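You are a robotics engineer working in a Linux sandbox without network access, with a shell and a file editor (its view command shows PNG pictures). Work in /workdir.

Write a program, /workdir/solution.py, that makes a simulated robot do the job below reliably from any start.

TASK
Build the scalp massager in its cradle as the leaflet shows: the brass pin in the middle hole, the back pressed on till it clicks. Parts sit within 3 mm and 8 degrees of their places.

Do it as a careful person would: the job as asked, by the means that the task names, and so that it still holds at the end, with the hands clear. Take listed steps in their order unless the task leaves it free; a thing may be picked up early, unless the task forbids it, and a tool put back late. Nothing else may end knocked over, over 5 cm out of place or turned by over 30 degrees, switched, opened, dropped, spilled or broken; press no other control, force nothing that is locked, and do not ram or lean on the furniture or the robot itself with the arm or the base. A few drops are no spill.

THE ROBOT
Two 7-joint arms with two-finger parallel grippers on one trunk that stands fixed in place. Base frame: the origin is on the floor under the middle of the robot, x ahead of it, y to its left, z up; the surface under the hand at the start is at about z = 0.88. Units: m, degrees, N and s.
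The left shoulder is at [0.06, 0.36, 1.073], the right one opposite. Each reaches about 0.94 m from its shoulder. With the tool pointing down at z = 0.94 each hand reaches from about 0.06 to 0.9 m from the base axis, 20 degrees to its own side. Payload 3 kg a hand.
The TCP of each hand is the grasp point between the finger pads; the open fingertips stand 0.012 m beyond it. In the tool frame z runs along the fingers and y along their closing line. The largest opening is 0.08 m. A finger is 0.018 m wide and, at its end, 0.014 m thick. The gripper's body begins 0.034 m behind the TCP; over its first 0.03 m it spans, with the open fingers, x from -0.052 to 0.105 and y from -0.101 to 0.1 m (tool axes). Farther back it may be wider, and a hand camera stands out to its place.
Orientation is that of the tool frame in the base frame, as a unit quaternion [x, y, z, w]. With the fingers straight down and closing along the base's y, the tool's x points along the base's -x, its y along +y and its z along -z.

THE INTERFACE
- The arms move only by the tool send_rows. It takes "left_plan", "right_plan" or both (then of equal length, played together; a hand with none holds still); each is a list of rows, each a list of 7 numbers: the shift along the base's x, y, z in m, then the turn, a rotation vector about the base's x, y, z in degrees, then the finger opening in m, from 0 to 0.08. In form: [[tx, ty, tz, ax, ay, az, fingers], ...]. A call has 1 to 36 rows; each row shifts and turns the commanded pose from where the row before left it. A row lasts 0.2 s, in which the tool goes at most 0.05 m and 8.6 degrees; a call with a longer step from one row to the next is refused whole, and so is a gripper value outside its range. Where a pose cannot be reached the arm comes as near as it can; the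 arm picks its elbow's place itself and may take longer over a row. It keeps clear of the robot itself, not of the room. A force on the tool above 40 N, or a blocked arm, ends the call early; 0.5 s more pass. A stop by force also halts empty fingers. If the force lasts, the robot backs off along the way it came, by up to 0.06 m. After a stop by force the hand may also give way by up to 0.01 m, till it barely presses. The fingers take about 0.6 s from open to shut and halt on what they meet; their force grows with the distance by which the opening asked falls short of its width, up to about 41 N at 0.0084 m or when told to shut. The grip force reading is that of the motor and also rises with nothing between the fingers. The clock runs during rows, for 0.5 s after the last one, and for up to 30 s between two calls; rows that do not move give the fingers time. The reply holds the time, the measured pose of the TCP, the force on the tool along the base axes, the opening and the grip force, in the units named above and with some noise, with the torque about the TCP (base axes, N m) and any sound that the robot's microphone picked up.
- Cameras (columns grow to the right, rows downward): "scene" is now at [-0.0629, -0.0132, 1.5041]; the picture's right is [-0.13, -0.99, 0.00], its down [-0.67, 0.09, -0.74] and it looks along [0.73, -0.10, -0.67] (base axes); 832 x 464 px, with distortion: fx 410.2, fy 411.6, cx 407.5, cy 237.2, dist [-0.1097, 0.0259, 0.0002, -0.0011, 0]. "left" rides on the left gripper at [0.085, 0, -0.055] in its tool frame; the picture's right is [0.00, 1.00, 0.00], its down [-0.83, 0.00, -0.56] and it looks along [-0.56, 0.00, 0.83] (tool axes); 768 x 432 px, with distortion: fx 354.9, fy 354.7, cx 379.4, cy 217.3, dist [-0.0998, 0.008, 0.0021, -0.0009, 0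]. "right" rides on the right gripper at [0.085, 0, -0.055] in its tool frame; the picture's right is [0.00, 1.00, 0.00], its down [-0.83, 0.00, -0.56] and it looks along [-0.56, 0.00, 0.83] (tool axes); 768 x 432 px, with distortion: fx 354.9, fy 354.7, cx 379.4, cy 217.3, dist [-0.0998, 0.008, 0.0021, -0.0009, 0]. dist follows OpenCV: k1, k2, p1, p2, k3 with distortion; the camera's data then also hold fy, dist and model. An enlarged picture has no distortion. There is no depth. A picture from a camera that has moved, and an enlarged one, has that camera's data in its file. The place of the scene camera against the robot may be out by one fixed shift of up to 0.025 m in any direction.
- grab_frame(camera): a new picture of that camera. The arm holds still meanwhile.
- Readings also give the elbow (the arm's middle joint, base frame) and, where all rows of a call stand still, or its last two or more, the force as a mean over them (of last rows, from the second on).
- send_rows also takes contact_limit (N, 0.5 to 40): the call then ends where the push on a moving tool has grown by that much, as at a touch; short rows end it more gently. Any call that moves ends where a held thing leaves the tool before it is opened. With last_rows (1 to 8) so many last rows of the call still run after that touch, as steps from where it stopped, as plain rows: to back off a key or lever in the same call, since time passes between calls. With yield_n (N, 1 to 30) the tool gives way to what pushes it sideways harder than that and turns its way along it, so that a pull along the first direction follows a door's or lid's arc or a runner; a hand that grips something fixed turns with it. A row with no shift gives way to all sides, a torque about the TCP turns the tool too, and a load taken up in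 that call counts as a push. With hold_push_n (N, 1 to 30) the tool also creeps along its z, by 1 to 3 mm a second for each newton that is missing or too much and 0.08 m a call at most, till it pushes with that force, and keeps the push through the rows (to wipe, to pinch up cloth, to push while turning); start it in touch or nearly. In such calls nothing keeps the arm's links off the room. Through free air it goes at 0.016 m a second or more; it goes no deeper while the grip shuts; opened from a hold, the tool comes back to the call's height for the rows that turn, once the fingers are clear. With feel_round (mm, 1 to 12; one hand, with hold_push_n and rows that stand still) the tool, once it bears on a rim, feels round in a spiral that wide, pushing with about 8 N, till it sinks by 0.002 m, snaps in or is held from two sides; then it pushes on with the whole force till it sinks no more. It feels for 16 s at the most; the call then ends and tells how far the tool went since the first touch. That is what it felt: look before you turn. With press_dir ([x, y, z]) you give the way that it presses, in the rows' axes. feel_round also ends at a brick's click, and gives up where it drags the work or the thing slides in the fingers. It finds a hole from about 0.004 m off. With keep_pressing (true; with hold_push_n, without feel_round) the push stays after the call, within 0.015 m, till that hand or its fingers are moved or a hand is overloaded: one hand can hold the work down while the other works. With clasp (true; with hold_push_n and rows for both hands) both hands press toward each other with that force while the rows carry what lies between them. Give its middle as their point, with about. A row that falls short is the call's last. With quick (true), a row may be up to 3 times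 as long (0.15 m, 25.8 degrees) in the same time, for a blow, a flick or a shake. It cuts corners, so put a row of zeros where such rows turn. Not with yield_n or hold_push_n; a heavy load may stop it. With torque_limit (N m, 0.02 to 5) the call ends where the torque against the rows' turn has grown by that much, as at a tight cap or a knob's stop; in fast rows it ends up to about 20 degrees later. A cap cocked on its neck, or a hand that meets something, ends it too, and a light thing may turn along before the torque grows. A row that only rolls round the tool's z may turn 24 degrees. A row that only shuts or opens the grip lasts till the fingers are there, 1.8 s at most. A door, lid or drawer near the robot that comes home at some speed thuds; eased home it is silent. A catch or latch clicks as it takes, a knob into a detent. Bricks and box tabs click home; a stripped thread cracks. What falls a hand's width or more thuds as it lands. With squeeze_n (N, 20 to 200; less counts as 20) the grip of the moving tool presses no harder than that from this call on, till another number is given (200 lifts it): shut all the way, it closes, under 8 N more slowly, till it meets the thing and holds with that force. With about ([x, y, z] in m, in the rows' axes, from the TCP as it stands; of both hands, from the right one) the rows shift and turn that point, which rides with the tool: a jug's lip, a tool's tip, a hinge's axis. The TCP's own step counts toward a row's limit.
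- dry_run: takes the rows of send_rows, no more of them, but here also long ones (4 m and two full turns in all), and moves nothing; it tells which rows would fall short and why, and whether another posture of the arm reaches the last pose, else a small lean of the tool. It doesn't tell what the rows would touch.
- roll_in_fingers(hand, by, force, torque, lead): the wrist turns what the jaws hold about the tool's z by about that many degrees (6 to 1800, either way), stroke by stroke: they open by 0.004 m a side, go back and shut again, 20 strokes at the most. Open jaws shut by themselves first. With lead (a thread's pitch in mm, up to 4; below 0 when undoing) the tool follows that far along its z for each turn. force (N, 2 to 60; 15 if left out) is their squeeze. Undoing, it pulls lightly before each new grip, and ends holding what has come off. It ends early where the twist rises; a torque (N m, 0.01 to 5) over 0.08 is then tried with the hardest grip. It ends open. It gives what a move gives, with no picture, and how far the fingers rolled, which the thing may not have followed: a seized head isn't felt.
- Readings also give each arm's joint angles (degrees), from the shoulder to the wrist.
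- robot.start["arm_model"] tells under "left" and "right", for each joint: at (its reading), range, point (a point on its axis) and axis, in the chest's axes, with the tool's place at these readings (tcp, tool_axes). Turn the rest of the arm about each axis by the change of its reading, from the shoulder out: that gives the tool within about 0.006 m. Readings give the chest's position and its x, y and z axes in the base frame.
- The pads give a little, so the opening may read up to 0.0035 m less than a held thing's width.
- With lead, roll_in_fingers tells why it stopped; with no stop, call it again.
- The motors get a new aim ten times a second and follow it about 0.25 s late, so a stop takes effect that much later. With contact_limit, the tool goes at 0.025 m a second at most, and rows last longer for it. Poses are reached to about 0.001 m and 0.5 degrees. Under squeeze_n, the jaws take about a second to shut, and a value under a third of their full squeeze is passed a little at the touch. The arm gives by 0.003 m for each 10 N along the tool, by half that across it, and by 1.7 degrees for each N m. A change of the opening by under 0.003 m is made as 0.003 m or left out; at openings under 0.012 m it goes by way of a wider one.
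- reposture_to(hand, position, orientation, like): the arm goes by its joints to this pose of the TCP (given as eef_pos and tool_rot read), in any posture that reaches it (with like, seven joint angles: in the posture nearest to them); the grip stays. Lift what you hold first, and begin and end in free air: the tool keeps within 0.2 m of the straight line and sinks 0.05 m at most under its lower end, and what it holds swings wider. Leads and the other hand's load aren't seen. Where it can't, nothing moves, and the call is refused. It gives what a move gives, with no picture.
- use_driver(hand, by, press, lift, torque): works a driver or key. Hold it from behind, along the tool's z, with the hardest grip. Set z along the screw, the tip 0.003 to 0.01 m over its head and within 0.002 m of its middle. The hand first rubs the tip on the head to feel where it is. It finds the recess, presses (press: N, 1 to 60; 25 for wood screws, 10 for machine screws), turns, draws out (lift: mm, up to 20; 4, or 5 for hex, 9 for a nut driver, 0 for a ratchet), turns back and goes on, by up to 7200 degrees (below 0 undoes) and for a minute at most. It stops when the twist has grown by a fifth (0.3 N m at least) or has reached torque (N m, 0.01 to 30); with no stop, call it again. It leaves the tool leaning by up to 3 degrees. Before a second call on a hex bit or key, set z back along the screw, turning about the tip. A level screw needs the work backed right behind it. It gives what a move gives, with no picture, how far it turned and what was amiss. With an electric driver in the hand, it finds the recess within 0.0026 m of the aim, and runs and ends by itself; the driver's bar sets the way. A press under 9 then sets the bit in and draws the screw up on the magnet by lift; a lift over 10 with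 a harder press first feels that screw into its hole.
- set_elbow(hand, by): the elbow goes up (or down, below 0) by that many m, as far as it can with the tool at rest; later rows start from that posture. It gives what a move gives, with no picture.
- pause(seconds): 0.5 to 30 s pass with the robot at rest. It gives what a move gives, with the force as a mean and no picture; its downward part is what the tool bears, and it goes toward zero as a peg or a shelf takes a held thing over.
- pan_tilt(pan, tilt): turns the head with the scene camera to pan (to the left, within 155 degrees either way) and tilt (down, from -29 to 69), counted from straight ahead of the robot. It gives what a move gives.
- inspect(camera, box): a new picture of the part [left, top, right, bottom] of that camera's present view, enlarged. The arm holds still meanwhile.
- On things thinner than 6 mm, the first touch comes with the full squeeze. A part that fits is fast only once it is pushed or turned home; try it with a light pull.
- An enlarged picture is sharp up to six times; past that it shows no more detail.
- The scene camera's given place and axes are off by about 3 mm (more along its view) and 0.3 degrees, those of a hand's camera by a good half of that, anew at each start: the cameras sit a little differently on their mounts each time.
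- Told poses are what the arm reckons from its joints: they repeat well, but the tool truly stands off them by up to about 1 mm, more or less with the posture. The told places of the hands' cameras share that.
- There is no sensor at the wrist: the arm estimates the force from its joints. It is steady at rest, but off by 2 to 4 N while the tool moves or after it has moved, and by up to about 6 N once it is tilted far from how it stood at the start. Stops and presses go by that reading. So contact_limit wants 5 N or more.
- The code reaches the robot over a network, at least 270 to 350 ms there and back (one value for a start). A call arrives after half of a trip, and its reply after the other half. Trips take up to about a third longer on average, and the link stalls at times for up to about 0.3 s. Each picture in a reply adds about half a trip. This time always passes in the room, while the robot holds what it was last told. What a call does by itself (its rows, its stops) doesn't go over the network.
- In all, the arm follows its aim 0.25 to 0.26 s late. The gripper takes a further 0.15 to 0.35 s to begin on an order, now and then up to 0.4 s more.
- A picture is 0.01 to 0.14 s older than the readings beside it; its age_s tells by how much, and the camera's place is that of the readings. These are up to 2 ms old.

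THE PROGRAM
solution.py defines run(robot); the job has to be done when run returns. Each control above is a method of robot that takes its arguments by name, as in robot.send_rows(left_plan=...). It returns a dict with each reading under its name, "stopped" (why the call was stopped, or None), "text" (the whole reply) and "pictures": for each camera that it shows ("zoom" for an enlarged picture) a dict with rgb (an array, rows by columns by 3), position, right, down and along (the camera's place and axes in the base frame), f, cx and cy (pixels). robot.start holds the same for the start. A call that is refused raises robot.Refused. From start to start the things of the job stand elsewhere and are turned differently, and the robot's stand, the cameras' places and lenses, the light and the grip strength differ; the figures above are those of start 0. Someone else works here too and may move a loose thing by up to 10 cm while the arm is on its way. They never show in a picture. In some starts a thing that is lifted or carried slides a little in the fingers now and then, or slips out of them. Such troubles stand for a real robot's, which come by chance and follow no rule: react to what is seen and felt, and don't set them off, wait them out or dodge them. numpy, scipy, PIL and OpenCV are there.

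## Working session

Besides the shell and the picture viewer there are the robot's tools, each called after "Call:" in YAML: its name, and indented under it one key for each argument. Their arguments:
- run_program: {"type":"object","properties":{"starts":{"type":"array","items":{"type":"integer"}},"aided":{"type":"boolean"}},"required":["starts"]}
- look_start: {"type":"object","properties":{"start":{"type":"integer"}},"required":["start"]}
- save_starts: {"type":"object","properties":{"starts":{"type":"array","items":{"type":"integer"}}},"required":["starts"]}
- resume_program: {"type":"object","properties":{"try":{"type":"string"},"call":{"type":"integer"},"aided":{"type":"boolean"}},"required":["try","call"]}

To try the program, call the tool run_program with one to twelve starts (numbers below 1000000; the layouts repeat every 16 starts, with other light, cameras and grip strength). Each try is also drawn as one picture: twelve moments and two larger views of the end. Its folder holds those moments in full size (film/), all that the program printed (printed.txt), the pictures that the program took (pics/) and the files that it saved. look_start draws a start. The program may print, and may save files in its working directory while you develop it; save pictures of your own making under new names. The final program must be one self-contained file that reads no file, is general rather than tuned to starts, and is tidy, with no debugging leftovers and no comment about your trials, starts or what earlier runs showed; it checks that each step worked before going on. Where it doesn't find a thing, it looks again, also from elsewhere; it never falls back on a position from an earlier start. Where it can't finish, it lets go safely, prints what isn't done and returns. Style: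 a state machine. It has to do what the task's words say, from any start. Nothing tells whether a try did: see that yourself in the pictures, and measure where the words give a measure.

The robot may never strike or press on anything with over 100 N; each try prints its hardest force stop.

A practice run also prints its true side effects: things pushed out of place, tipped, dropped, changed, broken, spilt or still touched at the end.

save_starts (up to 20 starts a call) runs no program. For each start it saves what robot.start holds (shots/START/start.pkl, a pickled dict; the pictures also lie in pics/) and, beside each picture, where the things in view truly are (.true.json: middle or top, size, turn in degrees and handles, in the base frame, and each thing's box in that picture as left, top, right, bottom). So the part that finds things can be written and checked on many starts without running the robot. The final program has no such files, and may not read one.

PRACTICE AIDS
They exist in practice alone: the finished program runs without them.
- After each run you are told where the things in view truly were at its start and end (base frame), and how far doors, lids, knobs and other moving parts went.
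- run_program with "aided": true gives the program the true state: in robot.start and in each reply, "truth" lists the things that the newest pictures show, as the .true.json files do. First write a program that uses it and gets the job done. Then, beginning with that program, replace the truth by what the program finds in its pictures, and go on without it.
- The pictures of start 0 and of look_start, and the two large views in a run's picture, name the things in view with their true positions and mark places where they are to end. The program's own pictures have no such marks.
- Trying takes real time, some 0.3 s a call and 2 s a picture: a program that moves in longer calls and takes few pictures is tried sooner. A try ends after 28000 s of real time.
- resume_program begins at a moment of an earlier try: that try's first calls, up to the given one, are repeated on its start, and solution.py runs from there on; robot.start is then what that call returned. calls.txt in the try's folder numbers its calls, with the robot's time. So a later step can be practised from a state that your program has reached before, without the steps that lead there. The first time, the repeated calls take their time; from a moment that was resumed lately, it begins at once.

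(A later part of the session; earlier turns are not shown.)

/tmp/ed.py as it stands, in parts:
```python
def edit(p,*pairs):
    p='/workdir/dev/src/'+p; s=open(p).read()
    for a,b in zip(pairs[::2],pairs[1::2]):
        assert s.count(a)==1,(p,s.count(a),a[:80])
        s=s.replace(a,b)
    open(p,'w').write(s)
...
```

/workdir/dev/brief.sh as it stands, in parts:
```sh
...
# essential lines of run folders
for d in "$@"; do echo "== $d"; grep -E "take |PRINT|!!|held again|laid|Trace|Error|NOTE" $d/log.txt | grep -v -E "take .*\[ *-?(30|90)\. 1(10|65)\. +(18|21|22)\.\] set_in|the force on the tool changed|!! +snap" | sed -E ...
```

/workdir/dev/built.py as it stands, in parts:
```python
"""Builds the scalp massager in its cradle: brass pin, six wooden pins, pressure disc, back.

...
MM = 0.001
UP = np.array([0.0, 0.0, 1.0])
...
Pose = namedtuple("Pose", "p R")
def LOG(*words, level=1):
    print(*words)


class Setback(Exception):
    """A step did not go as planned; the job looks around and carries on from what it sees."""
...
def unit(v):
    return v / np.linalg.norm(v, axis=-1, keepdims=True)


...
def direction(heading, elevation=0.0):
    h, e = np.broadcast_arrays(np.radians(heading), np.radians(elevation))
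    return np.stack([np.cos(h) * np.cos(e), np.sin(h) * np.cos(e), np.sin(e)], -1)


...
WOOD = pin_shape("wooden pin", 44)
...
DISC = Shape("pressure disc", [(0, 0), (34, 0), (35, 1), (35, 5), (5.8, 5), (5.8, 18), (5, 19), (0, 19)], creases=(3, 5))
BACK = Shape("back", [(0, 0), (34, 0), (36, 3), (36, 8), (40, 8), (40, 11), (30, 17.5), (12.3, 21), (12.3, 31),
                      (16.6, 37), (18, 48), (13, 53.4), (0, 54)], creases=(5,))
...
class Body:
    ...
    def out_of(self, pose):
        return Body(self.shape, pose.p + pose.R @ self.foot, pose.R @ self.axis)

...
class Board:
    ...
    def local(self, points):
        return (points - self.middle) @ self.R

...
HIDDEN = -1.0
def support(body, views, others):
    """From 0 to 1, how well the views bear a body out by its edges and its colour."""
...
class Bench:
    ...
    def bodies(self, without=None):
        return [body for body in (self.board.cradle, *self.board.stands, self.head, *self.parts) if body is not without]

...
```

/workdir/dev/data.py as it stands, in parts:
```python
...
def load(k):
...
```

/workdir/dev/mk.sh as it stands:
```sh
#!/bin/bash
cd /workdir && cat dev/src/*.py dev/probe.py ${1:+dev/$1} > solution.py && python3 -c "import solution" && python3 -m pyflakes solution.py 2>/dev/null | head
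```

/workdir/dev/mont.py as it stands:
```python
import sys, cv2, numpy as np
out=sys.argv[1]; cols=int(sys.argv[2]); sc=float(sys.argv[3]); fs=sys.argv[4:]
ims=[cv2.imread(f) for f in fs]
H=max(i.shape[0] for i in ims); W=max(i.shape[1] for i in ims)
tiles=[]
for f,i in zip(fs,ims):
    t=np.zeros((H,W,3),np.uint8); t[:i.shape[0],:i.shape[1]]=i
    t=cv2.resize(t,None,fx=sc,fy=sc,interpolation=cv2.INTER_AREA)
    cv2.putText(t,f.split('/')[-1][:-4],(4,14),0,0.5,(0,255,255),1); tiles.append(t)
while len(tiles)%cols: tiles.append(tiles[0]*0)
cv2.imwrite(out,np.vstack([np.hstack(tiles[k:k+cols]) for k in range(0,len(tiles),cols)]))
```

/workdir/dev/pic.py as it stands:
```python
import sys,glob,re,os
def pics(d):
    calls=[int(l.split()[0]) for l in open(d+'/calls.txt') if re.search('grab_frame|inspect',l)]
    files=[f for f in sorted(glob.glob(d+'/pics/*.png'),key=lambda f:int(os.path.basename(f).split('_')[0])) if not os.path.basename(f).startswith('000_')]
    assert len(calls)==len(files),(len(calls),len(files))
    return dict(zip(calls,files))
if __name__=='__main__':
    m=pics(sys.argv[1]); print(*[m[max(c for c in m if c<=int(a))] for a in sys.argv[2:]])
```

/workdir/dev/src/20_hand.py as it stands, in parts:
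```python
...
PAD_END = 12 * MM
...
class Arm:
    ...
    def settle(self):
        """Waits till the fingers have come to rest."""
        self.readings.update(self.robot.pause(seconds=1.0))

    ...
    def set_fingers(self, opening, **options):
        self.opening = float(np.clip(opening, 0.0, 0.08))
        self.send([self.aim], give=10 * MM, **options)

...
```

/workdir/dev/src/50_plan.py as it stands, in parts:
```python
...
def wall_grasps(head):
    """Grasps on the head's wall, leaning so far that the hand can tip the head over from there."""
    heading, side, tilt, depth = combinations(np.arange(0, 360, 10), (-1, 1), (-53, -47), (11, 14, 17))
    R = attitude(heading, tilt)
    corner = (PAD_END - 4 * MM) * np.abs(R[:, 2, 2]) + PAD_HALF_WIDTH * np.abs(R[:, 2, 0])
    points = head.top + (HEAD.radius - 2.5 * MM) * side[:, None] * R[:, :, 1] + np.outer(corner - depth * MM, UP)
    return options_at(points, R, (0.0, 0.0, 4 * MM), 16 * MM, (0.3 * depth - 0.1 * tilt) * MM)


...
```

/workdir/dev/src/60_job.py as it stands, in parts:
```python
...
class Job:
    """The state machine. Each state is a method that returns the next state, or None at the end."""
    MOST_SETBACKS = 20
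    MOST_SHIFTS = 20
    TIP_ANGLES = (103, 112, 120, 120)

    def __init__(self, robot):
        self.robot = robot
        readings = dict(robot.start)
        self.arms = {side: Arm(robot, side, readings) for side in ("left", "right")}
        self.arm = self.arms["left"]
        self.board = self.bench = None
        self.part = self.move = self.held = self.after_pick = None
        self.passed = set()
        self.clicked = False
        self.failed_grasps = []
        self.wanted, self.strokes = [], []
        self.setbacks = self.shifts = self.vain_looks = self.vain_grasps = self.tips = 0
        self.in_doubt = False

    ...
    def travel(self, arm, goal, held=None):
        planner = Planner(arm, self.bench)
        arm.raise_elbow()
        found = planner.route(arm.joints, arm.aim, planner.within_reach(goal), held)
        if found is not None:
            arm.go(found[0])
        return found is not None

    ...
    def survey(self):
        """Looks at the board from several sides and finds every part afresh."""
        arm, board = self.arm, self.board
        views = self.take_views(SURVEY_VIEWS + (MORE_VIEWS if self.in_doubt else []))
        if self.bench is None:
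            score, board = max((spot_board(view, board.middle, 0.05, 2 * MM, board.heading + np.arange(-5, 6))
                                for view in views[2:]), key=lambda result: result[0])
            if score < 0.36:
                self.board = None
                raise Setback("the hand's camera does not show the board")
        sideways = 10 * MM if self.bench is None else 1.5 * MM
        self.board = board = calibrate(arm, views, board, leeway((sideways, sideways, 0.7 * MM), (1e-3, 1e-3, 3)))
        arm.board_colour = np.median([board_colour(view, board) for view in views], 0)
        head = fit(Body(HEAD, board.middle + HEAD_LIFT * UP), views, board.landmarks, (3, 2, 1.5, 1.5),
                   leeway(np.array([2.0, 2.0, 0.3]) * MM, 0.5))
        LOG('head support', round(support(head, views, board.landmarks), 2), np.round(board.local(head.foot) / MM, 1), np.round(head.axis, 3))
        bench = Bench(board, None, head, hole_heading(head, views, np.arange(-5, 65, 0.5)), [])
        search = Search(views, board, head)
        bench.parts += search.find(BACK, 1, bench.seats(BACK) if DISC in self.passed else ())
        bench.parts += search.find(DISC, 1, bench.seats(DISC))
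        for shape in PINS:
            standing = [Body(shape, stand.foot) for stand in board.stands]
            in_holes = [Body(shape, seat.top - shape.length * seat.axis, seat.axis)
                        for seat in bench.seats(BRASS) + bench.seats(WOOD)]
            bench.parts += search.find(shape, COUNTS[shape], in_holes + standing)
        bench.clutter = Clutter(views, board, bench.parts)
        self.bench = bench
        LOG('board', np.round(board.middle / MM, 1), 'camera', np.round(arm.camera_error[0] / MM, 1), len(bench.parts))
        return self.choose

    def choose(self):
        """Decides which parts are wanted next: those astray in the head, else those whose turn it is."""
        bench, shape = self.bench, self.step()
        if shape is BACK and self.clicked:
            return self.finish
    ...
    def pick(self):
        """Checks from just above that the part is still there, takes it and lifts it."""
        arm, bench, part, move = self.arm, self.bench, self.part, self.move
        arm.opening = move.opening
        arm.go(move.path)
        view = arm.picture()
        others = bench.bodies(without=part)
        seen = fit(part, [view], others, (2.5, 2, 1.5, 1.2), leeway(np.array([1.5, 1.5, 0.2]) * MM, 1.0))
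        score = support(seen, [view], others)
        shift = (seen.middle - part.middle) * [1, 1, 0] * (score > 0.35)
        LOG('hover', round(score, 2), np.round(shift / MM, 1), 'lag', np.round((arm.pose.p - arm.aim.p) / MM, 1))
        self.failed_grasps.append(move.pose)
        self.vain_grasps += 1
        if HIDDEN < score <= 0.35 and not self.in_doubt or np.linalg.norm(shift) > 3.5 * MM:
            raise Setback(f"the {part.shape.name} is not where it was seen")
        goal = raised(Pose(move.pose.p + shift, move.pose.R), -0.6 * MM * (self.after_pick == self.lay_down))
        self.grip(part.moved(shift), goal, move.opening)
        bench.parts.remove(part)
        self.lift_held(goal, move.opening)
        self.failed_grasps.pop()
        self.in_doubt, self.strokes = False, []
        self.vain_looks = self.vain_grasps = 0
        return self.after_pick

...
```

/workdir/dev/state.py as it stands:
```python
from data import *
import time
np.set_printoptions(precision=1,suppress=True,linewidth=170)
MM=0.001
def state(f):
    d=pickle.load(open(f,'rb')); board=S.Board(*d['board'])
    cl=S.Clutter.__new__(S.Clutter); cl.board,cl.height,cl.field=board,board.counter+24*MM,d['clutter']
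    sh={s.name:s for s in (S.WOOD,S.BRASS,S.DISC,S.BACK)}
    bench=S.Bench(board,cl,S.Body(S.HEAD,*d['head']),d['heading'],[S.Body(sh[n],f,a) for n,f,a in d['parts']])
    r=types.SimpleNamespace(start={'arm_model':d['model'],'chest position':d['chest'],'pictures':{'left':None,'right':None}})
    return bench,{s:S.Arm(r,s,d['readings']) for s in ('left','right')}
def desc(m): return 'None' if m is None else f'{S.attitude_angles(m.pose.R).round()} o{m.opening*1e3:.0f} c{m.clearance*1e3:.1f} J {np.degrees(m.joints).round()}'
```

```bash
cd /workdir; for s in 2 12 14 0; do echo == $s; awk '/NOTE drop|neither/{p=1} p' runs/019_start$s/log.txt | grep -E "take |PRINT|!!|held|Trace|Error|NOTE|head (back|sup)|width 0.00" | grep -v -E "test drop|held 0\.[0-9]+ .*XX" | awk '/take head/{h=1} /head back/{print;h=0;next} !/ held /||h' | sed -E 's/\. +/ /g; s/\[ +/[/g; s/\.\]/]/g; s/wooden pin/wood/; s/; the commanded pose.*//' | grep -v -E "take wood .*2[12]\] set_in" | cut -c1-120; done; python3 dev/mont.py dev/m0.png 3 0.62 $(for s in 2 12 14 0; do python3 dev/pic.py runs/019_start$s $(grep "NOTE picture" runs/019_start$s/log.txt | cut -d' ' -f2); done)
```

```text
== 2
191.2 74 NOTE drop [5 -3 0] 1.0 seated 2
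241.1 98 head support 0.79 [-0 0.2 31.7] [-0.001  0.002  1 ]
241.1 98 take wood [24 -5 50] set_in [30 5 -19] 25 2.6 [22 36 1 88 9 38 48]
280.1 105 NOTE drop [6 1 0] 0.9 seated 2
327.9 129 head support 0.79 [-0.1  0.2 31.7] [-0.001  0.002  1 ]
327.9 129 PRINT The wood lies where neither hand can take it.
327.9 129 take head [110 -53 0] 4.5 [-36 -10 60] [-112 50 0] [-56 -176 64]
364.1 133 width 0.0045 [1.1 0 0 ]
364.1 134 held 0.66 [-1 0.2 -1.1] [0 0.5 0.4]
364.1 134 held again 0.66 [-1 0.2 -1.1] [0 0.5 0.4]
386.2 139 NOTE picture 0.0045
405.8 143 held 0.76 [-0 0.4  0.2] [-0.4  0.8 -0.3]
414.2 146 head back 0.0 [0.8 -0.2  0.6] [-3.5 -0.6 -0.6]
465.1 169 head support 0.78 [-0.8  0.2 31.7] [-0.001  0.002  1 ]
465.1 169 PRINT test over
== 12
99.2 37 NOTE drop [11 13 0] 1.0 seated 0
150.9 61 head support 0.86 [0.3  0.2 31.7] [-0 0.001  1 ]
150.9 61 PRINT The wood lies where neither hand can take it.
150.9 61 take head [50 -53 0] 4.7 [-26 27 60] [-45 50 0] [-62 -115 64]
185.1 65 width 0.0048 [-0.7 -1.4  0.7]
185.1 66 held 0.85 [-1.4  0.1 -1.4] [-1.2  0.6 -1.1]
202.9 71 NOTE picture 0.0047
218.5 75 held 0.96 [0.1  0.5 -0.1] [-0.4  0.5 -0.8]
227.0 78 head back 0.0 [-0.1 -1 -0.1] [-0.9  0.5  0.6]
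276.0 101 head support 0.86 [0.5  0.2 31.7] [0 0.001 1 ]
276.0 101 PRINT The wood lies where neither hand can take it.
276.0 101 take head [50 -53 0] 4.6 [-26 27 60] [-135 59 0] [-64 -167 74]
308.3 105 width 0.005 [-0.9 -1.4  0.7]
308.3 106 held 0.91 [-0.5 -0.1 -1.6] [-0.8  0.8 -2 ]
329.1 111 NOTE picture 0.0048
347.6 115 held 0.96 [-0.2  0.4 -0.1] [-0.6  0.2 -0.6]
356.1 118    !! stopped in row 12 (left hand): the force on the tool changed by as much as  None
356.1 118 head back 2.9 [-0.4 -0.7 -0.1] [-0.4  2.9  0.1]
406.3 142 head support 0.85 [0.3 -0.4 31.7] [-0 0.001  1 ]
584.1 210 take wood [-56 -108 6] set_in [-148 -52 -0] 25 5.6 [38 38 12 95 -71 63 -56]
629.0 228 take wood [-130 158 6] set_in [-110 -52 -0] 25 5.6 [37 19 -3 124 -54 67 -40]
694.0 255 head support 0.87 [0.4 -0.5 31.7] [-0.002  0.003  1 ]
694.0 255 PRINT test over
== 14
104.4 38 NOTE drop [-10 15 0] 1.0 seated 0
156.0 62 head support 0.84 [0.1 -0.5 31.7] [0 0.001 1 ]
156.0 62 PRINT The wood lies where neither hand can take it.
156.0 62 take head [70 -53 -0] 4.5 [36 -10 60] [-135 50 0] [-138 -15 64]
198.4 66 width 0.0046 [0.3 0.1 0.1]
198.4 67 held 0.88 [-0.2  0.2 -0.9] [-0.3 -0.2 -1 ]
219.0 72 NOTE picture 0.0044
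237.5 76 held 0.91 [-0.3 -0 -0.1] [-0.3  0 -0.1]
245.4 79 head back 0.0 [-0.1 -0.2  0.1] [-3.9  1.1  3.1]
296.9 103 head support 0.85 [0.8 -0.1 31.7] [-0.001  0.001  1 ]
339.8 110 NOTE drop [8 9 0] 1.0 seated 0
387.4 134 head support 0.84 [0.7 -0.1 31.7] [-0 0.001  1 ]
387.4 134 PRINT The wood lies where neither hand can take it.
387.4 134 take head [50 -53 0] 4.6 [-26 27 60] [-90 59 0] [-72 -41 74]
431.6 138 width 0.0044 [-0.1 -0.4  0.2]
431.6 139 held 0.97 [-0.7  0.8 -0.7] [-0.8  1.1 -0.8]
451.4 144 NOTE picture 0.0044
468.8 148 held 0.97 [-0 0.4  0.2] [-0 0.4  0.2]
476.0 151    !! stopped in row 9 (left hand): the force on the tool changed by as much as w None
476.0 151 head back 6.5 [0.4 -0.1  0.1] [-4.1 -0.5  2.4]
476.0 151 PRINT Setback: the head did not go into its cradle
477.8 153 NOTE picture 0.0044
493.9 159 head back 0.0 [0 -0.1  0.1] [-4.2 -0.4  2.8]
544.9 183 head support 0.84 [0.5  0.4 31.6] [-0.001  0.001  1 ]
544.9 183 PRINT test over
== 0
104.2 38 NOTE drop [13 16 0] 1.0 seated 0
154.5 61 head support 0.87 [0.3 -0.4 31.9] [-0.002  0.003  1 ]
154.5 61 take wood [8 26 58] set_in [-112 2 0] 25 4.0 [22 41 11 73 -6 66 -79]
194.5 68 NOTE drop [-11 -9 0] 0.8 seated 0
243.3 91 head support 0.92 [0.3 -0.3 31.9] [-0 0.004  1 ]
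243.3 91 PRINT The wood lies where neither hand can take it.
243.3 91 take head [80 -53 0] 4.7 [38 -4 60] [-112 50 0] [-125 -147 64]
278.5 95 width 0.0046 [-0.5 -0.4  0.1]
278.5 96 held 0.77 [-0.3  0.7 -1.6] [0.3 -0.3 -0.8]
299.1 101 NOTE picture 0.0044
317.5 105 held 0.79 [0 -1 0.6] [-0.9 -1.1 -0.7]
326.2 108 head back 0.0 [-1.2 -0.8  0.5] [0 0.5 -1.2]
376.4 131 head support 0.94 [0.1  0.4 31.9] [-0.001  0.004  1 ]
376.4 131 PRINT The wood lies where neither hand can take it.
376.4 131 take head [60 -53 0] 4.5 [-31 22 60] [-90 59 0] [-73 -141 74]
407.9 135 width 0.0044 [-1.7 -1 0.6]
407.9 136 held 0.51 [-0.3 -0.6 -1.3] [-0.5 -0.1 -1.5]
407.9 136 held again 0.89 [-0.5 -1 -1.8] [-0.8 -0.5 -2.3]
428.6 141 NOTE picture 0.0044
446.4 145 held 0.81 [0 -0.1 -0.1] [-0 0.1 -0.2]
454.4 148 head back 0.0 [-0 -0.1  0.2] [1.5  2 -0.8]
504.1 171 head support 0.92 [0.3 -0.4 31.9] [-0.002  0.004  1 ]
504.1 171 PRINT test over
```

View /workdir/dev/m0.png

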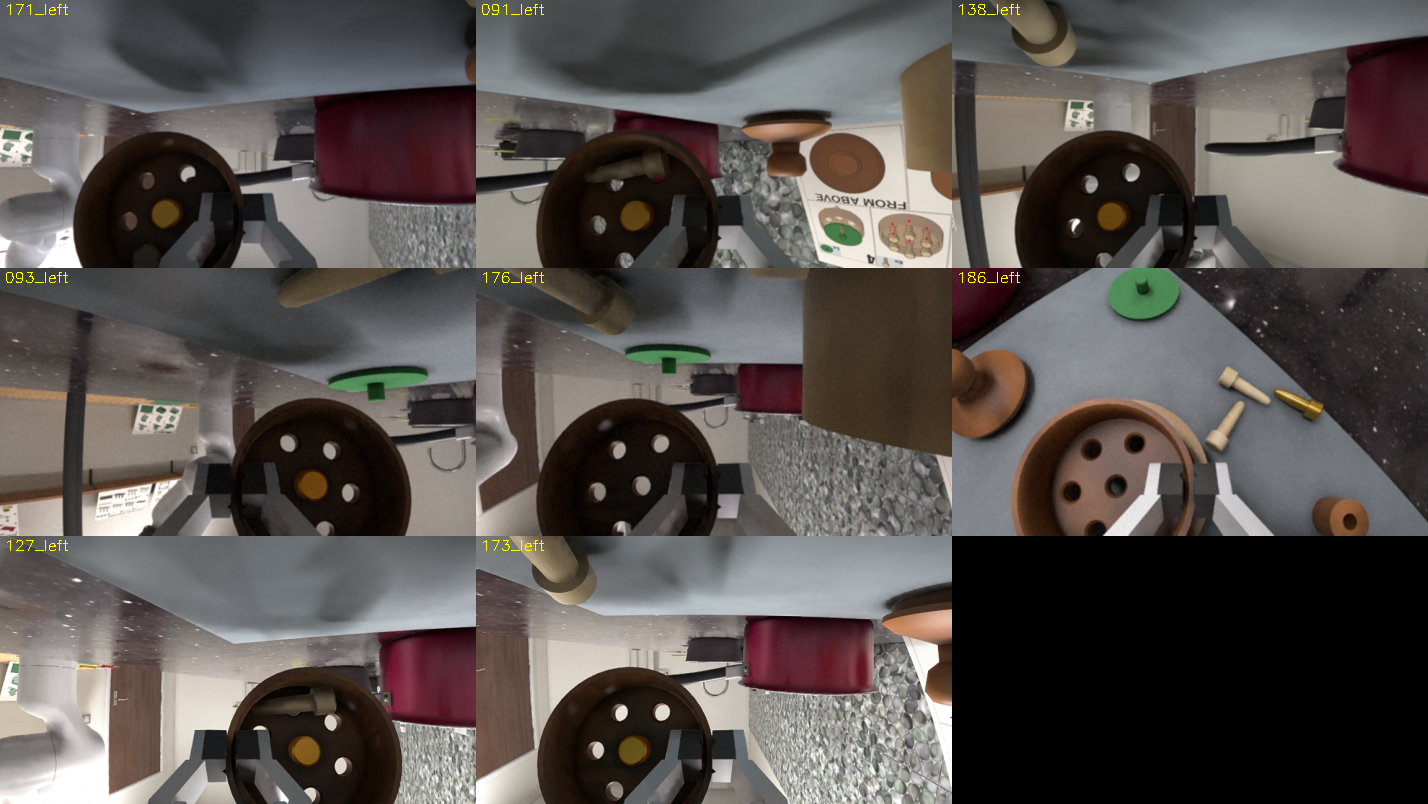

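```bash
cd /workdir; python3 - <<'E'
import sys; sys.path.insert(0,'dev')
from ed import *
edit('50_plan.py','(PAD_END - 4 * MM) * np.abs','(PAD_END - 2 * MM) * np.abs','(0.0, 0.0, 4 * MM), 16 * MM','(0.0, 0.0, 2 * MM), 16 * MM')
edit('60_job.py','(103, 112, 120, 120)','(106, 112, 120, 120)',
'''        LOG('head support', round(support(head, views, board.landmarks), 2), np.round(board.local(head.foot) / MM, 1), np.round(head.axis, 3))
''','',
'''len(bench.parts))
        return self.choose
''','''len(bench.parts))
        LOG('head support', round(support(head, views, bench.bodies(without=head)), 2), np.round(board.local(head.foot) / MM, 1), np.round(head.axis, 3))
        if not self.clicked and HIDDEN < support(head, views, bench.bodies(without=head)) < 0.4:
            print("The head does not show in its cradle; looking again.")
            return self.look_again
        return self.choose
''',
'''        self.vain_looks = self.vain_grasps = 0
        return self.after_pick''','''        self.vain_looks = self.vain_grasps = self.tips = 0
        return self.after_pick''')
E
cd dev; cat t12.py; timeout 560 python3 rechoose.py ../runs/016_start{7,8,9,10,11,13,14,15} ../runs/017_start11{2,3,4,5,6,7,8} 2>&1 | sed -E 's/\[[-0-9 ]{20,}\]//; s/wooden pin/wood/' | cut -c1-130 | paste - - | sed -E 's/\t +//; s/ [0-9.]+ [0-9]+ take//; s/take //' | cut -c1-200
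```

```text
from state import *
b,arms=state('../runs/016_start15/'+sorted(f for f in __import__('os').listdir('../runs/016_start15') if f.startswith('state'))[0]) if sys.argv[1]=='15' else state(sorted(glob.glob(f'../runs/016_start{sys.argv[1]}/state*.pkl'))[0])
b.parts=[p for p in b.parts if p.shape not in S.PINS]
rng=np.random.default_rng(int(sys.argv[2])); a=arms['left']; res=[]
while len(res)<int(sys.argv[3]):
    xy=rng.uniform([-140,-110],[140,200])*MM; h=rng.uniform(0,360)
    pin=b.board.lay(S.Body(S.WOOD,b.board.place(*xy,0.02),S.direction(h)))
    gap=S.distance_to(b.bodies(),pin.skin()).min()
    if not 0<gap<1.5*MM or b.board.outside(pin.skin()).max()>0: continue
    bb=b.with_part(pin); P=S.Planner(a,bb); got='none'
    for name,least,g in (('sure',1.8,S.sure_grasps),('any',0.7,S.carrying_grasps),('tight',-0.7,S.carrying_grasps)):
        m=P.grasp(a.joints,a.aim,pin,g(pin),lambda *k: True,least*MM)
        if m: got=name; break
    res.append(got)
    if got in('none','tight'): print(got,(b.board.local(pin.middle)/MM).round(),round(h),desc(m),flush=True)
print({k:res.count(k) for k in set(res)})
016_start7 wood [-116 166 6] lay_down [-65 -24 0] 23 3.0 [ 22 20 3 116 -18 65 -30-> wood [-116 166 6] lay_down [-65 -24 0] 23 3.0  | top [-2 0 8] foot [-43 0 -7] 2s
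016_start7 wood [-72 152 5] lay_down [65 -0 0] 27 2.6 -> wood [ 17 126 5] lay_down [-144 -0 0] 27 1.2  | top [2 1 4] foot [45 -5 10] 4s
016_start7 wood [ 17 126 5] lay_down [-144 -0 0] 27 1.2 [ 7 34 18 97 -13 51 -114-> wood [ 17 126 5] lay_down [-144 -0 0] 27 1.2  | top [2 1 5] foot [45 -5 10] 3s
016_start8 wood [-80 71 5] lay_down [-70 -0 0] 23 4.6 -> wood [-80 71 5] lay_down [-70 -0 0] 23 4.6  | top [-9 0 8] foot [35 0 14] 3s
016_start8 wood [ 5 93 5] lay_down [-63 12 0] 36 2.8 -> wood [ 5 93 5] lay_down [-30 -0 0] 23 0.8 [28 32 -5 99 4 49 -9] | top [-38 -4 5] foot [ 5 2 10] 5s
016_start8 wood [ 5 101 5] lay_down [37 -0 0] 50 2.0 -> wood [ 5 101 5] lay_down [37 -0 0] 50 2.0  | top [ -1 -21 5] foot [ 7 21 11] 4s
016_start8 wood [-116 154 5] lay_down [80 -0 0] 19 2.2 -> wood [-116 154 5] lay_down [80 -0 0] 19 2.2  | top [-32 3 5] foot [12 -3 10] 5s
016_start9 wood [24 70 5] lay_down [-87 12 0] 23 2.9 -> wood [24 70 5] lay_down [-87 12 0] 23 2.9  | top [12 -0 5] foot [-30 -0 19] 2s
016_start9 wood [-78 75 5] lay_down [-177 -12 0] 34 4.8 [ 10 23 18 116 -24 33 -1-> wood [-78 75 5] lay_down [-62 -0 0] 50 2.3  | top [ 0 22 5] foot [ 0 -22 10] 6s
016_start9 wood [123 153 5] lay_down [-141 -36 0] 34 4.9 [ 15 45 6 81 -52 45 -88-> wood [123 153 5] lay_down [-141 -24 0] 31 5.7  | top [ 0 -1 11] foot [-38 18 -0] 4s
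016_start9 wood [-77 26 5] lay_down [-126 -36 0] 26 2.8 [ 32 32 12 100 -48 63 -5-> wood [-77 26 5] lay_down [-126 -36 0] 26 2.8  | top [-7 1 4] foot [ 23 -11 33] 5s
016_start9 wood [-119 170 5] lay_down [76 -0 0] 29 4.6 -> wood [-119 170 5] lay_down [67 -0 0] 31 3.2  | top [ 0 -2 8] foot [-39 16 14] 4s
16_start10 wood [-15 67 5] lay_down [-140 12 0] 26 3.0 -> wood [-15 67 5] lay_down [-140 12 0] 26 3.0  | top [1 3 7] foot [-39 -9 21] 6s
16_start10 wood [137 155 5] lay_down [-11 -0 0] 50 2.2 [ 9 52 -2 64 1 64 -3]-> wood [137 155 5] lay_down [-11 -0 0] 50 2.2 [ 9 52 -2 64 1 64 -3] | top [-0 22 5] foot [ -0 -22 10] 4s
16_start10 wood [141 151 5] lay_down [-11 -0 0] 54 2.7 [ 5 52 6 63 -5 65 -1]-> wood [141 151 5] lay_down [-11 -0 0] 54 2.7 [ 5 52 6 63 -5 65 -1] | top [-5 22 5] foot [ -1 -22 10] 4s
16_start10 wood [-37 222 -7] lay_down [-87 -0 0] 50 1.3 -> wood [-37 222 -7] lay_down [-87 -0 0] 50 1.3  | top [ -3 -22 6] foot [ 0 22 10] 4s
16_start11 wood [-119 179 5] lay_down [-74 -24 0] 19 2.3 [ 53 41 -10 87 39 47 94-> wood [-119 179 5] lay_down [-74 -24 0] 19 2.3  | top [ 1 -0 9] foot [-41 -0 -5] 1s
16_start11 wood [ 25 134 5] lay_down [-77 -0 0] 50 1.9 -> wood [ 25 134 5] lay_down [-77 -0 0] 50 1.9  | top [ 5 22 5] foot [ 5 -22 10] 3s
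16_start13 brass pin [-38 93 5] lay_down [-122 -0 0] 44 2.3 -> brass pin [-38 93 5] lay_down [-122 -0 0] 44 2.3  | top [ 2 17 5] foot [ -8 -20 11] 2s
16_start13 wood [-88 90 5] lay_down [-72 -0 0] 54 3.0 -> wood [-88 90 5] lay_down [-72 -0 0] 54 3.0  | top [-0 22 5] foot [ 0 -22 10] 2s
16_start14 wood [ 7 88 5] lay_down [92 -0 0] 19 2.4 -> wood [ 7 88 5] lay_down [92 -0 0] 19 2.4  | top [-26 2 6] foot [18 -4 10] 1s
16_start14 wood [-46 202 4] lay_down [-113 -0 0] 23 3.4 -> wood [-46 202 4] lay_down [-113 -0 0] 23 3.4  | top [ 9 -0 9] foot [-35 -0 9] 1s
16_start15 wood [ 9 72 5] lay_down [41 -0 0] 23 3.4 -> wood [ 9 72 5] lay_down [41 -0 0] 23 3.4  | top [32 -5 5] foot [-12 1 10] 3s
16_start15 wood [-84 187 5] lay_down [-10 -0 0] 24 4.4 -> wood [-84 187 5] lay_down [-10 -0 0] 24 4.4  | top [ 4 -1 8] foot [47 5 14] 3s
7_start112 wood [ 15 134 5] lay_down [ 23 -24 0] 19 1.2 -> wood [ 15 134 5] lay_down [ 23 -24 0] 19 1.2  | top [-4 -0 6] foot [-46 -0 -6] 4s
7_start113 brass pin [-71 -1 5] lay_down [-117 -12 0] 27 4.8 -> brass pin [-71 -1 5] lay_down [-117 -12 0] 23 3.8  | top [-1 1 8] foot [35 -5 22] 4s
7_start113 brass pin [-85 19 4] lay_down [-140 -0 0] 23 4.6 -> brass pin [-85 19 4] lay_down [-140 -0 0] 23 4.6  | top [-5 0 8] foot [33 0 13] 1s
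7_start113 brass pin [-89 10 4] lay_down [-133 -0 0] 23 4.6 -> brass pin [-89 10 4] lay_down [-133 -0 0] 23 4.6  | top [-5 -0 9] foot [33 -0 12] 1s
7_start113 wood [-50 71 5] lay_down [-12 -0 0] 19 2.6 -> wood [-50 71 5] lay_down [-12 -0 0] 19 2.6  | top [-26 2 5] foot [18 -4 10] 2s
7_start113 wood [14 64 5] lay_down [79 -0 0] 54 3.2 -> wood [14 64 5] lay_down [79 -0 0] 54 3.2  | top [ 4 20 5] foot [ -4 -23 11] 4s
7_start113 wood [25 84 6] lay_down [82 -0 0] 54 3.7 -> wood [25 84 6] lay_down [82 -0 0] 54 3.7  | top [-3 22 5] foot [ 0 -22 11] 4s
7_start114 wood [-63 184 5] lay_down [-97 -0 0] 23 4.6 -> wood [-63 184 5] lay_down [-97 -0 0] 23 4.6  | top [5 0 8] foot [-39 0 13] 1s
7_start115 brass pin [-36 87 5] lay_down [-74 -0 0] 48 1.4 -> brass pin [-36 87 5] lay_down [-74 -0 0] 48 1.4  | top [-3 19 5] foot [ 3 -19 10] 2s
7_start116 wood [139 159 5] lay_down [12 -0 0] 23 4.6 -> wood [139 159 5] lay_down [12 -0 0] 23 4.6  | top [ 5 -0 9] foot [-39 -0 13] 1s
7_start116 wood [-112 225 -7] lay_down [-86 -0 0] 50 1.2 [ 17 12 -7 133 2 35 -78-> wood [-112 225 -7] lay_down [-86 -0 0] 50 1.2  | top [ 3 22 5] foot [ -0 -22 10] 4s
7_start117 brass pin [-30 110 18] lay_down [-179 -0 0] 23 3.2 -> brass pin [-30 110 18] lay_down [-179 -0 0] 23 3.2  | top [-0 0 -1] foot [ 0 -0 37] 2s
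7_start117 wood [-126 147 5] lay_down [-58 -12 0] 19 2.6 [ 29 30 -1 100 -6 61 -2-> wood [-126 147 5] lay_down [-58 -12 0] 19 2.6  | top [-5 0 6] foot [37 0 20] 1s
7_start117 wood [53 59 5] lay_down [-98 12 0] 22 3.2 -> wood [53 59 5] lay_down [-98 12 0] 22 3.2  | top [-20 -2 11] foot [23 4 7] 2s
7_start118 brass pin [-37 81 5] lay_down [-111 -0 0] 44 1.5 -> brass pin [-37 81 5] lay_down [-111 -0 0] 44 1.5  | top [ 0 19 5] foot [ 0 -19 11] 4s
7_start118 brass pin [-81 20 5] lay_down [-121 -36 0] 23 3.1 -> brass pin [-81 20 5] lay_down [-121 -36 0] 23 3.1  | top [-8 1 4] foot [19 -5 31] 1s
7_start118 wood [ -1 112 5] lay_down [148 -0 0] 54 2.4 -> wood [ -1 112 5] lay_down [148 -0 0] 54 2.4  | top [ 1 22 5] foot [ 1 -22 11] 3s
7_start118 wood [-77 199 5] lay_down [-64 -0 0] 23 5.2 -> wood [-77 199 5] lay_down [-64 -0 0] 23 5.2  | top [-26 2 7] foot [17 -4 13] 4s
```

```bash
cd /workdir/dev; nproc; free -g | head -2; (timeout 550 python3 t12.py 15 1 50 > /tmp/a.txt &  timeout 550 python3 t12.py 9 2 50 > /tmp/b.txt; wait); cut -c1-75 /tmp/a.txt /tmp/b.txt; python3 - <<'E'
import glob,json,numpy as np
for k in range(16):
    fs=glob.glob(f'/workdir/shots/{k}/pics/*.true.json')
    T={}
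    for f in fs:
        j=json.load(open(f)); j=j if isinstance(j,list) else j.get('things',j)
        for t in j:
            T[(t['name'],tuple(np.round(t.get('centre',t.get('middle')),3)))]=t
    h=[c for n,c in T if n=='massager head']
    if not h: continue
    h=np.array(h[0])
    print(k,(h[:2]*1000).round(),[(n[:4],*((np.array(c)-h)[:2]*1000).round().astype(int).tolist()) for (n,c),t in T.items() if ('pin' in n and c[2]<0.905) or 'disc' in n])
E
```

```text
2
               total        used        free      shared  buff/cache   available
Mem:               3           0           3           0           0           3
none [ 81. -85.   6.] 74 None
none [ 47. -42.   6.] 75 None
none [ 54. -33.   6.] 208 None
none [  7. -71.   6.] 71 None
none [ 50. -96.   6.] 28 None
none [-13. -13.   6.] 302 None
{'sure': 14, 'none': 6, 'any': 30}
tight [-24.  57.   6.] 226 [-54.  16.   0.] o54 c-0.1 J [  6.  30.  22. 110
none [  96. -113.    6.] 315 None
tight [-22. -58.   6.] 135 [-130.   -8.    0.] o54 c0.6 J [ 17.  47.  28.  
none [ 13. -11.   6.] 24 None
none [ 74. -91.   6.] 26 None
none [ 74. -81.   6.] 218 None
{'sure': 19, 'tight': 2, 'any': 25, 'none': 4}
0 [685. -55.] [('wood', 15, 134), ('pres', -160, -31)]
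1 [735.  45.] [('bras', -71, -1), ('wood', -83, 209), ('wood', -50, 71), ('wood', 14, 64), ('pres', -120, -75)]
2 [735.  45.] [('wood', -63, 184), ('pres', 84, 9)]
3 [685.  -5.] [('bras', -36, 87), ('wood', -69, 112), ('wood', 19, 73), ('wood', 62, 167), ('pres', -165, -105)]
4 [685.  45.] [('bras', -169, -122), ('wood', -112, 226), ('wood', 139, 159), ('pres', 120, 75)]
5 [735. -55.] [('wood', -125, 147), ('pres', -43, -112)]
6 [685.  45.] [('bras', -37, 81), ('wood', -76, 200), ('wood', -1, 112), ('pres', -85, -57)]
7 [685.  -5.] [('wood', -116, 166), ('wood', -72, 153), ('wood', 17, 127), ('wood', 157, 149), ('pres', -119, -4)]
8 [685.  -5.] [('wood', -116, 154), ('wood', -80, 71), ('wood', 5, 93), ('pres', 107, 16)]
9 [685.  -5.] [('wood', -119, 170), ('wood', -79, 75), ('wood', 24, 70), ('wood', 122, 153), ('pres', 119, 69)]
10 [685.  95.] [('wood', -36, 223), ('wood', -15, 68), ('wood', 137, 155), ('pres', -128, -80)]
11 [685.  -5.] [('bras', -78, -57), ('wood', -119, 179), ('wood', 25, 134), ('pres', 123, 4)]
12 [685.  45.] [('wood', -130, 158), ('pres', -102, 44)]
13 [685. -55.] [('bras', -38, 93), ('wood', -88, 90), ('pres', -83, -16)]
14 [685.  45.] [('wood', -46, 202), ('wood', 7, 88), ('pres', -108, -138)]
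15 [735.  -5.] [('wood', -84, 187), ('wood', 9, 72), ('pres', -120, -4)]
```

```bash
cd /workdir; cat > dev/hook_big.py <<'E'


_rng=np.random.default_rng()
_left={DISC:3,BACK:3,'nudge':1}
def _drop(job):
    arm=job.arm; shape=job.held.shape; _left[shape]-=1
    mid=job.held.out_of(arm.aim).foot
    off=unit((mid-job.bench.head.top)*[1,1,0]+direction(_rng.uniform(0,360))*0.02)*_rng.uniform(10,70)*MM
    shift=job.bench.head.top+off-mid+_rng.uniform(35,55)*MM*UP
    job.travel(arm,Pose(arm.aim.p+shift,arm.aim.R),job.held)
    LOG('NOTE drop',shape.name,np.round(off/MM))
    arm.set_fingers(0.08)
    job.held=None
    arm.settle()
    for t in job.robot.grab_frame(camera=arm.side).get('truth',[]):
        if t['name'].endswith(shape.name): LOG('NOTE lies',np.round(job.board.local(np.array(t['centre']))/MM),t['tilt'])
    raise Setback('test drop')
_set_in=Job.set_in
def set_in(self):
    if _left.get(self.held.shape,0)>0: _drop(self)
    return _set_in(self)
Job.set_in=set_in
_choose=Job.choose
def choose(self):
    r=_choose(self)
    if _left['nudge'] and self.wanted and self.wanted[0].shape is WOOD and self.wanted[0].axis[2]<0.5:
        _left['nudge']=0; LOG('NOTE pins',[np.round(self.board.local(p.middle)/MM) for p in self.wanted]); _left['after']=1; return self.nudge
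    if _left.pop('after',0): LOG('NOTE pins',[np.round(self.board.local(p.middle)/MM) for p in self.wanted])
    return r
Job.choose=choose
E
dev/mk.sh hook_big.py
```

```text
(no output)
```

Call:
run_program:
  starts: [0,2,5,12,14]
  aided: true

```text
start 0: the program ran to its end; ended at 913 s after 333 calls; force stops 1, the hardest at 40 N; side effects: none; picture: runs/020_start0/film.png
truly, at the start (base frame, m): brass pin middle [0.655, 0.055, 0.911], turned -90.0 degrees; wooden pin middle [0.595, 0.11, 0.914], turned -90.0 degrees; wooden pin middle [0.595, 0.055, 0.914], turned -90.0 degrees; wooden pin middle [0.655, 0.11, 0.914], turned -90.0 degrees; wooden pin middle [0.715, 0.11, 0.914], turned -90.0 degrees; wooden pin middle [0.7, 0.079, 0.897], turned -65.0 degrees; wooden pin middle [0.775, 0.11, 0.914], turned -90.0 degrees; pressure disc middle [0.525, -0.086, 0.899], turned 38.0 degrees; massager back middle [0.745, -0.195, 0.919], turned -90.0 degrees; plastic jar middle [0.755, 0.438, 1.188], turned -90.0 degrees; massager head middle [0.685, -0.055, 0.939], turned -90.0 degrees; saucepan middle [0.653, -0.371, 0.922], turned -175.0 degrees; kitchen scale tare button middle [0.506, 0.207, 0.899], slid to -0.0 (shut 0.0, open 0.002); kitchen scale middle [0.59, 0.265, 0.889], turned -88.0 degrees; massager parts board middle [0.685, -0.055, 0.906], turned -90.0 degrees; massager leaflet middle [0.962, -0.152, 1.013], turned -94.0 degrees
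truly, at the end (base frame, m): wooden pin middle [0.706, -0.067, 0.92], turned -16.0 degrees; pressure disc middle [0.686, -0.055, 0.951], turned 35.0 degrees; massager back middle [0.662, -0.177, 0.918], turned 57.0 degrees; kitchen scale tare button middle [0.506, 0.207, 0.899], slid to -0.0 (shut 0.0, open 0.002); kitchen scale middle [0.59, 0.265, 0.889], turned -88.0 degrees; plastic jar middle [0.755, 0.438, 1.188], turned -90.0 degrees; jar lid middle [0.755, 0.438, 1.252], turned -90.0 degrees; saucepan middle [0.653, -0.371, 0.922], turned -175.0 degrees
truly, parts that move: kitchen scale tare button slides from 0 (shut) to 2 (open) mm: -0 at the start, -0 to -0 on the way, -0 at the end; top drawer unit drawer slides from 0 (shut) to 475 (open) mm: 0 at the start, 0 to 0 on the way, 0 at the end
Setback: test drop
Setback: test drop
No back is in sight; looking again.
No back is in sight; looking again.
No back is in sight; looking again.
No back is in sight; looking again.
Not done: back.

start 2: the program ran to its end; ended at 1151 s after 419 calls; force stops 0; side effects: none; picture: runs/020_start2/film.png
truly, at the start (base frame, m): brass pin middle [0.705, 0.155, 0.911], turned -90.0 degrees; wooden pin middle [0.672, 0.229, 0.897], turned 175.0 degrees; wooden pin middle [0.645, 0.155, 0.914], turned -90.0 degrees; wooden pin middle [0.705, 0.21, 0.914], turned -90.0 degrees; wooden pin middle [0.765, 0.21, 0.914], turned -90.0 degrees; wooden pin middle [0.765, 0.155, 0.914], turned -90.0 degrees; wooden pin middle [0.825, 0.21, 0.914], turned -90.0 degrees; pressure disc middle [0.819, 0.054, 0.901], turned -32.0 degrees; massager back middle [0.795, -0.095, 0.919], turned -90.0 degrees; kitchen scale tare button middle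 [0.556, 0.307, 0.899], slid to -0.0 (shut 0.0, open 0.002); kitchen scale middle [0.64, 0.365, 0.889], turned -88.0 degrees; saucepan middle [0.703, -0.271, 0.922], turned -175.0 degrees; massager head middle [0.735, 0.045, 0.939], turned -90.0 degrees; plastic jar middle [0.805, 0.538, 1.188], turned -90.0 degrees; massager parts board middle [0.735, 0.045, 0.906], turned -90.0 degrees
truly, at the end (base frame, m): wooden pin middle [0.755, 0.033, 0.92], turned -15.0 degrees; pressure disc middle [0.734, 0.046, 0.951], turned -46.0 degrees; massager back middle [0.79, -0.058, 0.918], turned 152.0 degrees; kitchen scale tare button middle [0.556, 0.307, 0.899], slid to -0.0 (shut 0.0, open 0.002); kitchen scale middle [0.64, 0.365, 0.889], turned -88.0 degrees
truly, parts that move: kitchen scale tare button slides from 0 (shut) to 2 (open) mm: -0 at the start, -0 to -0 on the way, -0 at the end
Setback: the left arm was stopped on its way (stopped in row 8 (left hand): the held thing left the tool; the commanded pose is now the measured one)
Setback: the pressure disc is not where it was seen
Setback: test drop
Setback: test drop
No back is in sight; looking again.
No back is in sight; looking again.
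No back is in sight; looking again.
No back is in sight; looking again.
Not done: back.

start 5: the program ran to its end; ended at 2360 s after 846 calls; force stops 0; side effects: none; picture: runs/020_start5/film.png
truly, at the start (base frame, m): brass pin middle [0.705, 0.055, 0.911], turned -90.0 degrees; wooden pin middle [0.61, 0.092, 0.897], turned 34.0 degrees; wooden pin middle [0.645, 0.055, 0.914], turned -90.0 degrees; wooden pin middle [0.705, 0.11, 0.914], turned -90.0 degrees; wooden pin middle [0.765, 0.11, 0.914], turned -90.0 degrees; wooden pin middle [0.765, 0.055, 0.914], turned -90.0 degrees; wooden pin middle [0.825, 0.11, 0.914], turned -90.0 degrees; pressure disc middle [0.692, -0.167, 0.901], turned -123.0 degrees; massager back middle [0.795, -0.195, 0.919], turned -90.0 degrees; kitchen scale tare button middle [0.556, 0.207, 0.899], slid to -0.0 (shut 0.0, open 0.002); kitchen scale middle [0.64, 0.265, 0.889], turned -88.0 degrees; plastic jar middle [0.805, 0.438, 1.188], turned -90.0 degrees; saucepan middle [0.703, -0.371, 0.922], turned -175.0 degrees; massager head middle [0.735, -0.055, 0.939], turned -90.0 degrees; massager parts board middle [0.735, -0.055, 0.906], turned -90.0 degrees
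truly, at the end (base frame, m): brass pin middle [0.735, -0.055, 0.923], turned 16.0 degrees; wooden pin middle [0.755, -0.042, 0.92], turned 135.0 degrees; wooden pin middle [0.735, -0.031, 0.92], turned -95.0 degrees; wooden pin middle [0.755, -0.067, 0.92], turned -135.0 degrees; pressure disc middle [0.708, -0.16, 0.901], turned 92.0 degrees; massager back middle [0.795, -0.195, 0.919], turned -90.0 degrees; kitchen scale tare button middle [0.556, 0.207, 0.899], slid to -0.0 (shut 0.0, open 0.002); kitchen scale middle [0.64, 0.265, 0.889], turned -88.0 degrees
truly, parts that move: kitchen scale tare button slides from 0 (shut) to 2 (open) mm: -0 at the start, -0 to -0 on the way, -0 at the end
Setback: a brass pin does not show in its place
Setback: test drop
Setback: the fingers did not close on the pressure disc
Setback: the fingers did not close on the pressure disc
Setback: the fingers did not close on the pressure disc
Setback: the fingers did not close on the pressure disc
Setback: the fingers did not close on the pressure disc
Setback: the fingers did not close on the pressure disc
Setback: the fingers did not close on the pressure disc
Setback: the fingers did not close on the pressure disc
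Setback: the fingers did not close on the pressure disc
Setback: the fingers did not close on the pressure disc
Setback: the fingers did not close on the pressure disc
Setback: the fingers did not close on the pressure disc
Setback: the fingers did not close on the pressure disc
Setback: the fingers did not close on the pressure disc
Setback: the fingers did not close on the pressure disc
Setback: the fingers did not close on the pressure disc
Setback: the fingers did not close on the pressure disc
Setback: the fingers did not close on the pressure disc
Setback: the fingers did not close on the pressure disc
Not done: pressure disc, back.

start 12: the program ran to its end; ended at 2122 s after 775 calls; force stops 0; side effects: none; picture: runs/020_start12/film.png
truly, at the start (base frame, m): brass pin middle [0.655, 0.155, 0.911], turned -90.0 degrees; wooden pin middle [0.555, 0.203, 0.897], turned -18.0 degrees; wooden pin middle [0.595, 0.155, 0.914], turned -90.0 degrees; wooden pin middle [0.655, 0.21, 0.914], turned -90.0 degrees; wooden pin middle [0.715, 0.21, 0.914], turned -90.0 degrees; wooden pin middle [0.715, 0.155, 0.914], turned -90.0 degrees; wooden pin middle [0.775, 0.21, 0.914], turned -90.0 degrees; pressure disc middle [0.583, 0.089, 0.901], turned -158.0 degrees; massager back middle [0.745, -0.095, 0.919], turned -90.0 degrees; kitchen scale tare button middle [0.506, 0.307, 0.899], slid to -0.0 (shut 0.0, open 0.002); kitchen scale middle [0.59, 0.365, 0.889], turned -88.0 degrees; saucepan middle [0.653, -0.271, 0.922], turned -175.0 degrees; massager head middle [0.685, 0.045, 0.939], turned -90.0 degrees
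truly, at the end (base frame, m): brass pin middle [0.685, 0.045, 0.923], turned -95.0 degrees; wooden pin middle [0.706, 0.034, 0.92], turned 55.0 degrees; wooden pin middle [0.686, 0.069, 0.92], turned -74.0 degrees; wooden pin middle [0.665, 0.033, 0.92], turned -87.0 degrees; wooden pin middle [0.664, 0.057, 0.92], turned -91.0 degrees; wooden pin middle [0.706, 0.057, 0.92], turned -86.0 degrees; wooden pin middle [0.686, 0.021, 0.92], turned -94.0 degrees; pressure disc middle [0.584, 0.095, 0.903], turned -61.0 degrees; massager back middle [0.745, -0.095, 0.919], turned -90.0 degrees; kitchen scale tare button middle [0.506, 0.307, 0.899], slid to -0.0 (shut 0.0, open 0.002); kitchen scale middle [0.59, 0.365, 0.889], turned -88.0 degrees; steel bowl middle [0.625, -0.515, 0.906], turned -90.0 degrees; plastic jar middle [0.755, 0.538, 1.188], turned -90.0 degrees; saucepan middle [0.653, -0.271, 0.922], turned -175.0 degrees
truly, parts that move: kitchen scale tare button slides from 0 (shut) to 2 (open) mm: -0 at the start, -0 to -0 on the way, -0 at the end
Setback: test drop
Setback: the fingers did not close on the pressure disc
Setback: the fingers did not close on the pressure disc
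Setback: the fingers did not close on the pressure disc
Setback: the fingers did not close on the pressure disc
Setback: the fingers did not close on the pressure disc
Setback: the fingers did not close on the pressure disc
Setback: the fingers did not close on the pressure disc
Setback: the fingers did not close on the pressure disc
Setback: the fingers did not close on the pressure disc
Setback: the fingers did not close on the pressure disc
Setback: the fingers did not close on the pressure disc
Setback: the fingers did not close on the pressure disc
Setback: the fingers did not close on the pressure disc
Setback: the fingers did not close on the pressure disc
Setback: the fingers did not close on the pressure disc
Setback: the fingers did not close on the pressure disc
Setback: the fingers did not close on the pressure disc
Setback: the fingers did not close on the pressure disc
Setback: the fingers did not close on the pressure disc
Setback: the fingers did not close on the pressure disc
Not done: pressure disc, back.

start 14: the program ran to its end; ended at 1098 s after 386 calls; force stops 0; side effects: none; picture: runs/020_start14/film.png
truly, at the start (base frame, m): brass pin middle [0.655, 0.155, 0.911], turned -90.0 degrees; wooden pin middle [0.639, 0.247, 0.896], turned 157.0 degrees; wooden pin middle [0.595, 0.155, 0.914], turned -90.0 degrees; wooden pin middle [0.655, 0.21, 0.914], turned -90.0 degrees; wooden pin middle [0.715, 0.21, 0.914], turned -90.0 degrees; wooden pin middle [0.692, 0.133, 0.897], turned -172.0 degrees; wooden pin middle [0.775, 0.21, 0.914], turned -90.0 degrees; pressure disc middle [0.577, -0.093, 0.901], turned 167.0 degrees; massager back middle [0.745, -0.095, 0.919], turned -90.0 degrees; kitchen scale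 tare button middle [0.506, 0.307, 0.899], slid to -0.0 (shut 0.0, open 0.002); jar lid middle [0.755, 0.538, 1.252], turned -90.0 degrees; plastic jar middle [0.755, 0.538, 1.188], turned -90.0 degrees; kitchen scale middle [0.59, 0.365, 0.889], turned -88.0 degrees; massager head middle [0.685, 0.045, 0.939], turned -90.0 degrees; saucepan middle [0.653, -0.271, 0.922], turned -175.0 degrees
truly, at the end (base frame, m): brass pin middle [0.685, 0.044, 0.923], turned -93.0 degrees; wooden pin middle [0.685, 0.02, 0.92], turned -15.0 degrees; wooden pin middle [0.706, 0.057, 0.92], turned -117.0 degrees; wooden pin middle [0.664, 0.056, 0.92], turned -118.0 degrees; wooden pin middle [0.685, 0.068, 0.92], turned -90.0 degrees; wooden pin middle [0.706, 0.032, 0.92], turned -108.0 degrees; wooden pin middle [0.664, 0.032, 0.92], turned -91.0 degrees; pressure disc middle [0.634, 0.082, 0.927], turned -169.0 degrees; massager back middle [0.745, -0.095, 0.919], turned -90.0 degrees; kitchen scale tare button middle [0.506, 0.307, 0.899], slid to -0.0 (shut 0.0, open 0.002); kitchen scale middle [0.59, 0.365, 0.889], turned -88.0 degrees; steel bowl middle [0.625, -0.515, 0.906], turned -90.0 degrees; plastic jar middle [0.755, 0.538, 1.188], turned -90.0 degrees; jar lid middle [0.755, 0.538, 1.252], turned -90.0 degrees; saucepan middle [0.653, -0.271, 0.922], turned -175.0 degrees
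truly, parts that move: kitchen scale tare button slides from 0 (shut) to 2 (open) mm: -0 at the start, -0 to -0 on the way, -0 at the end; top drawer unit drawer slides from 0 (shut) to 475 (open) mm: 0 at the start, 0 to 0 on the way, 0 at the end
Setback: the left arm was stopped on its way (stopped in row 36 (left hand): the held thing left the tool; the commanded pose is now the measured one)
Setback: test drop
Setback: test drop
No pressure disc is in sight; looking again.
No pressure disc is in sight; looking again.
No brass pin is in sight; looking again.
No pressure disc is in sight; looking again.
Not done: pressure disc, back.
```

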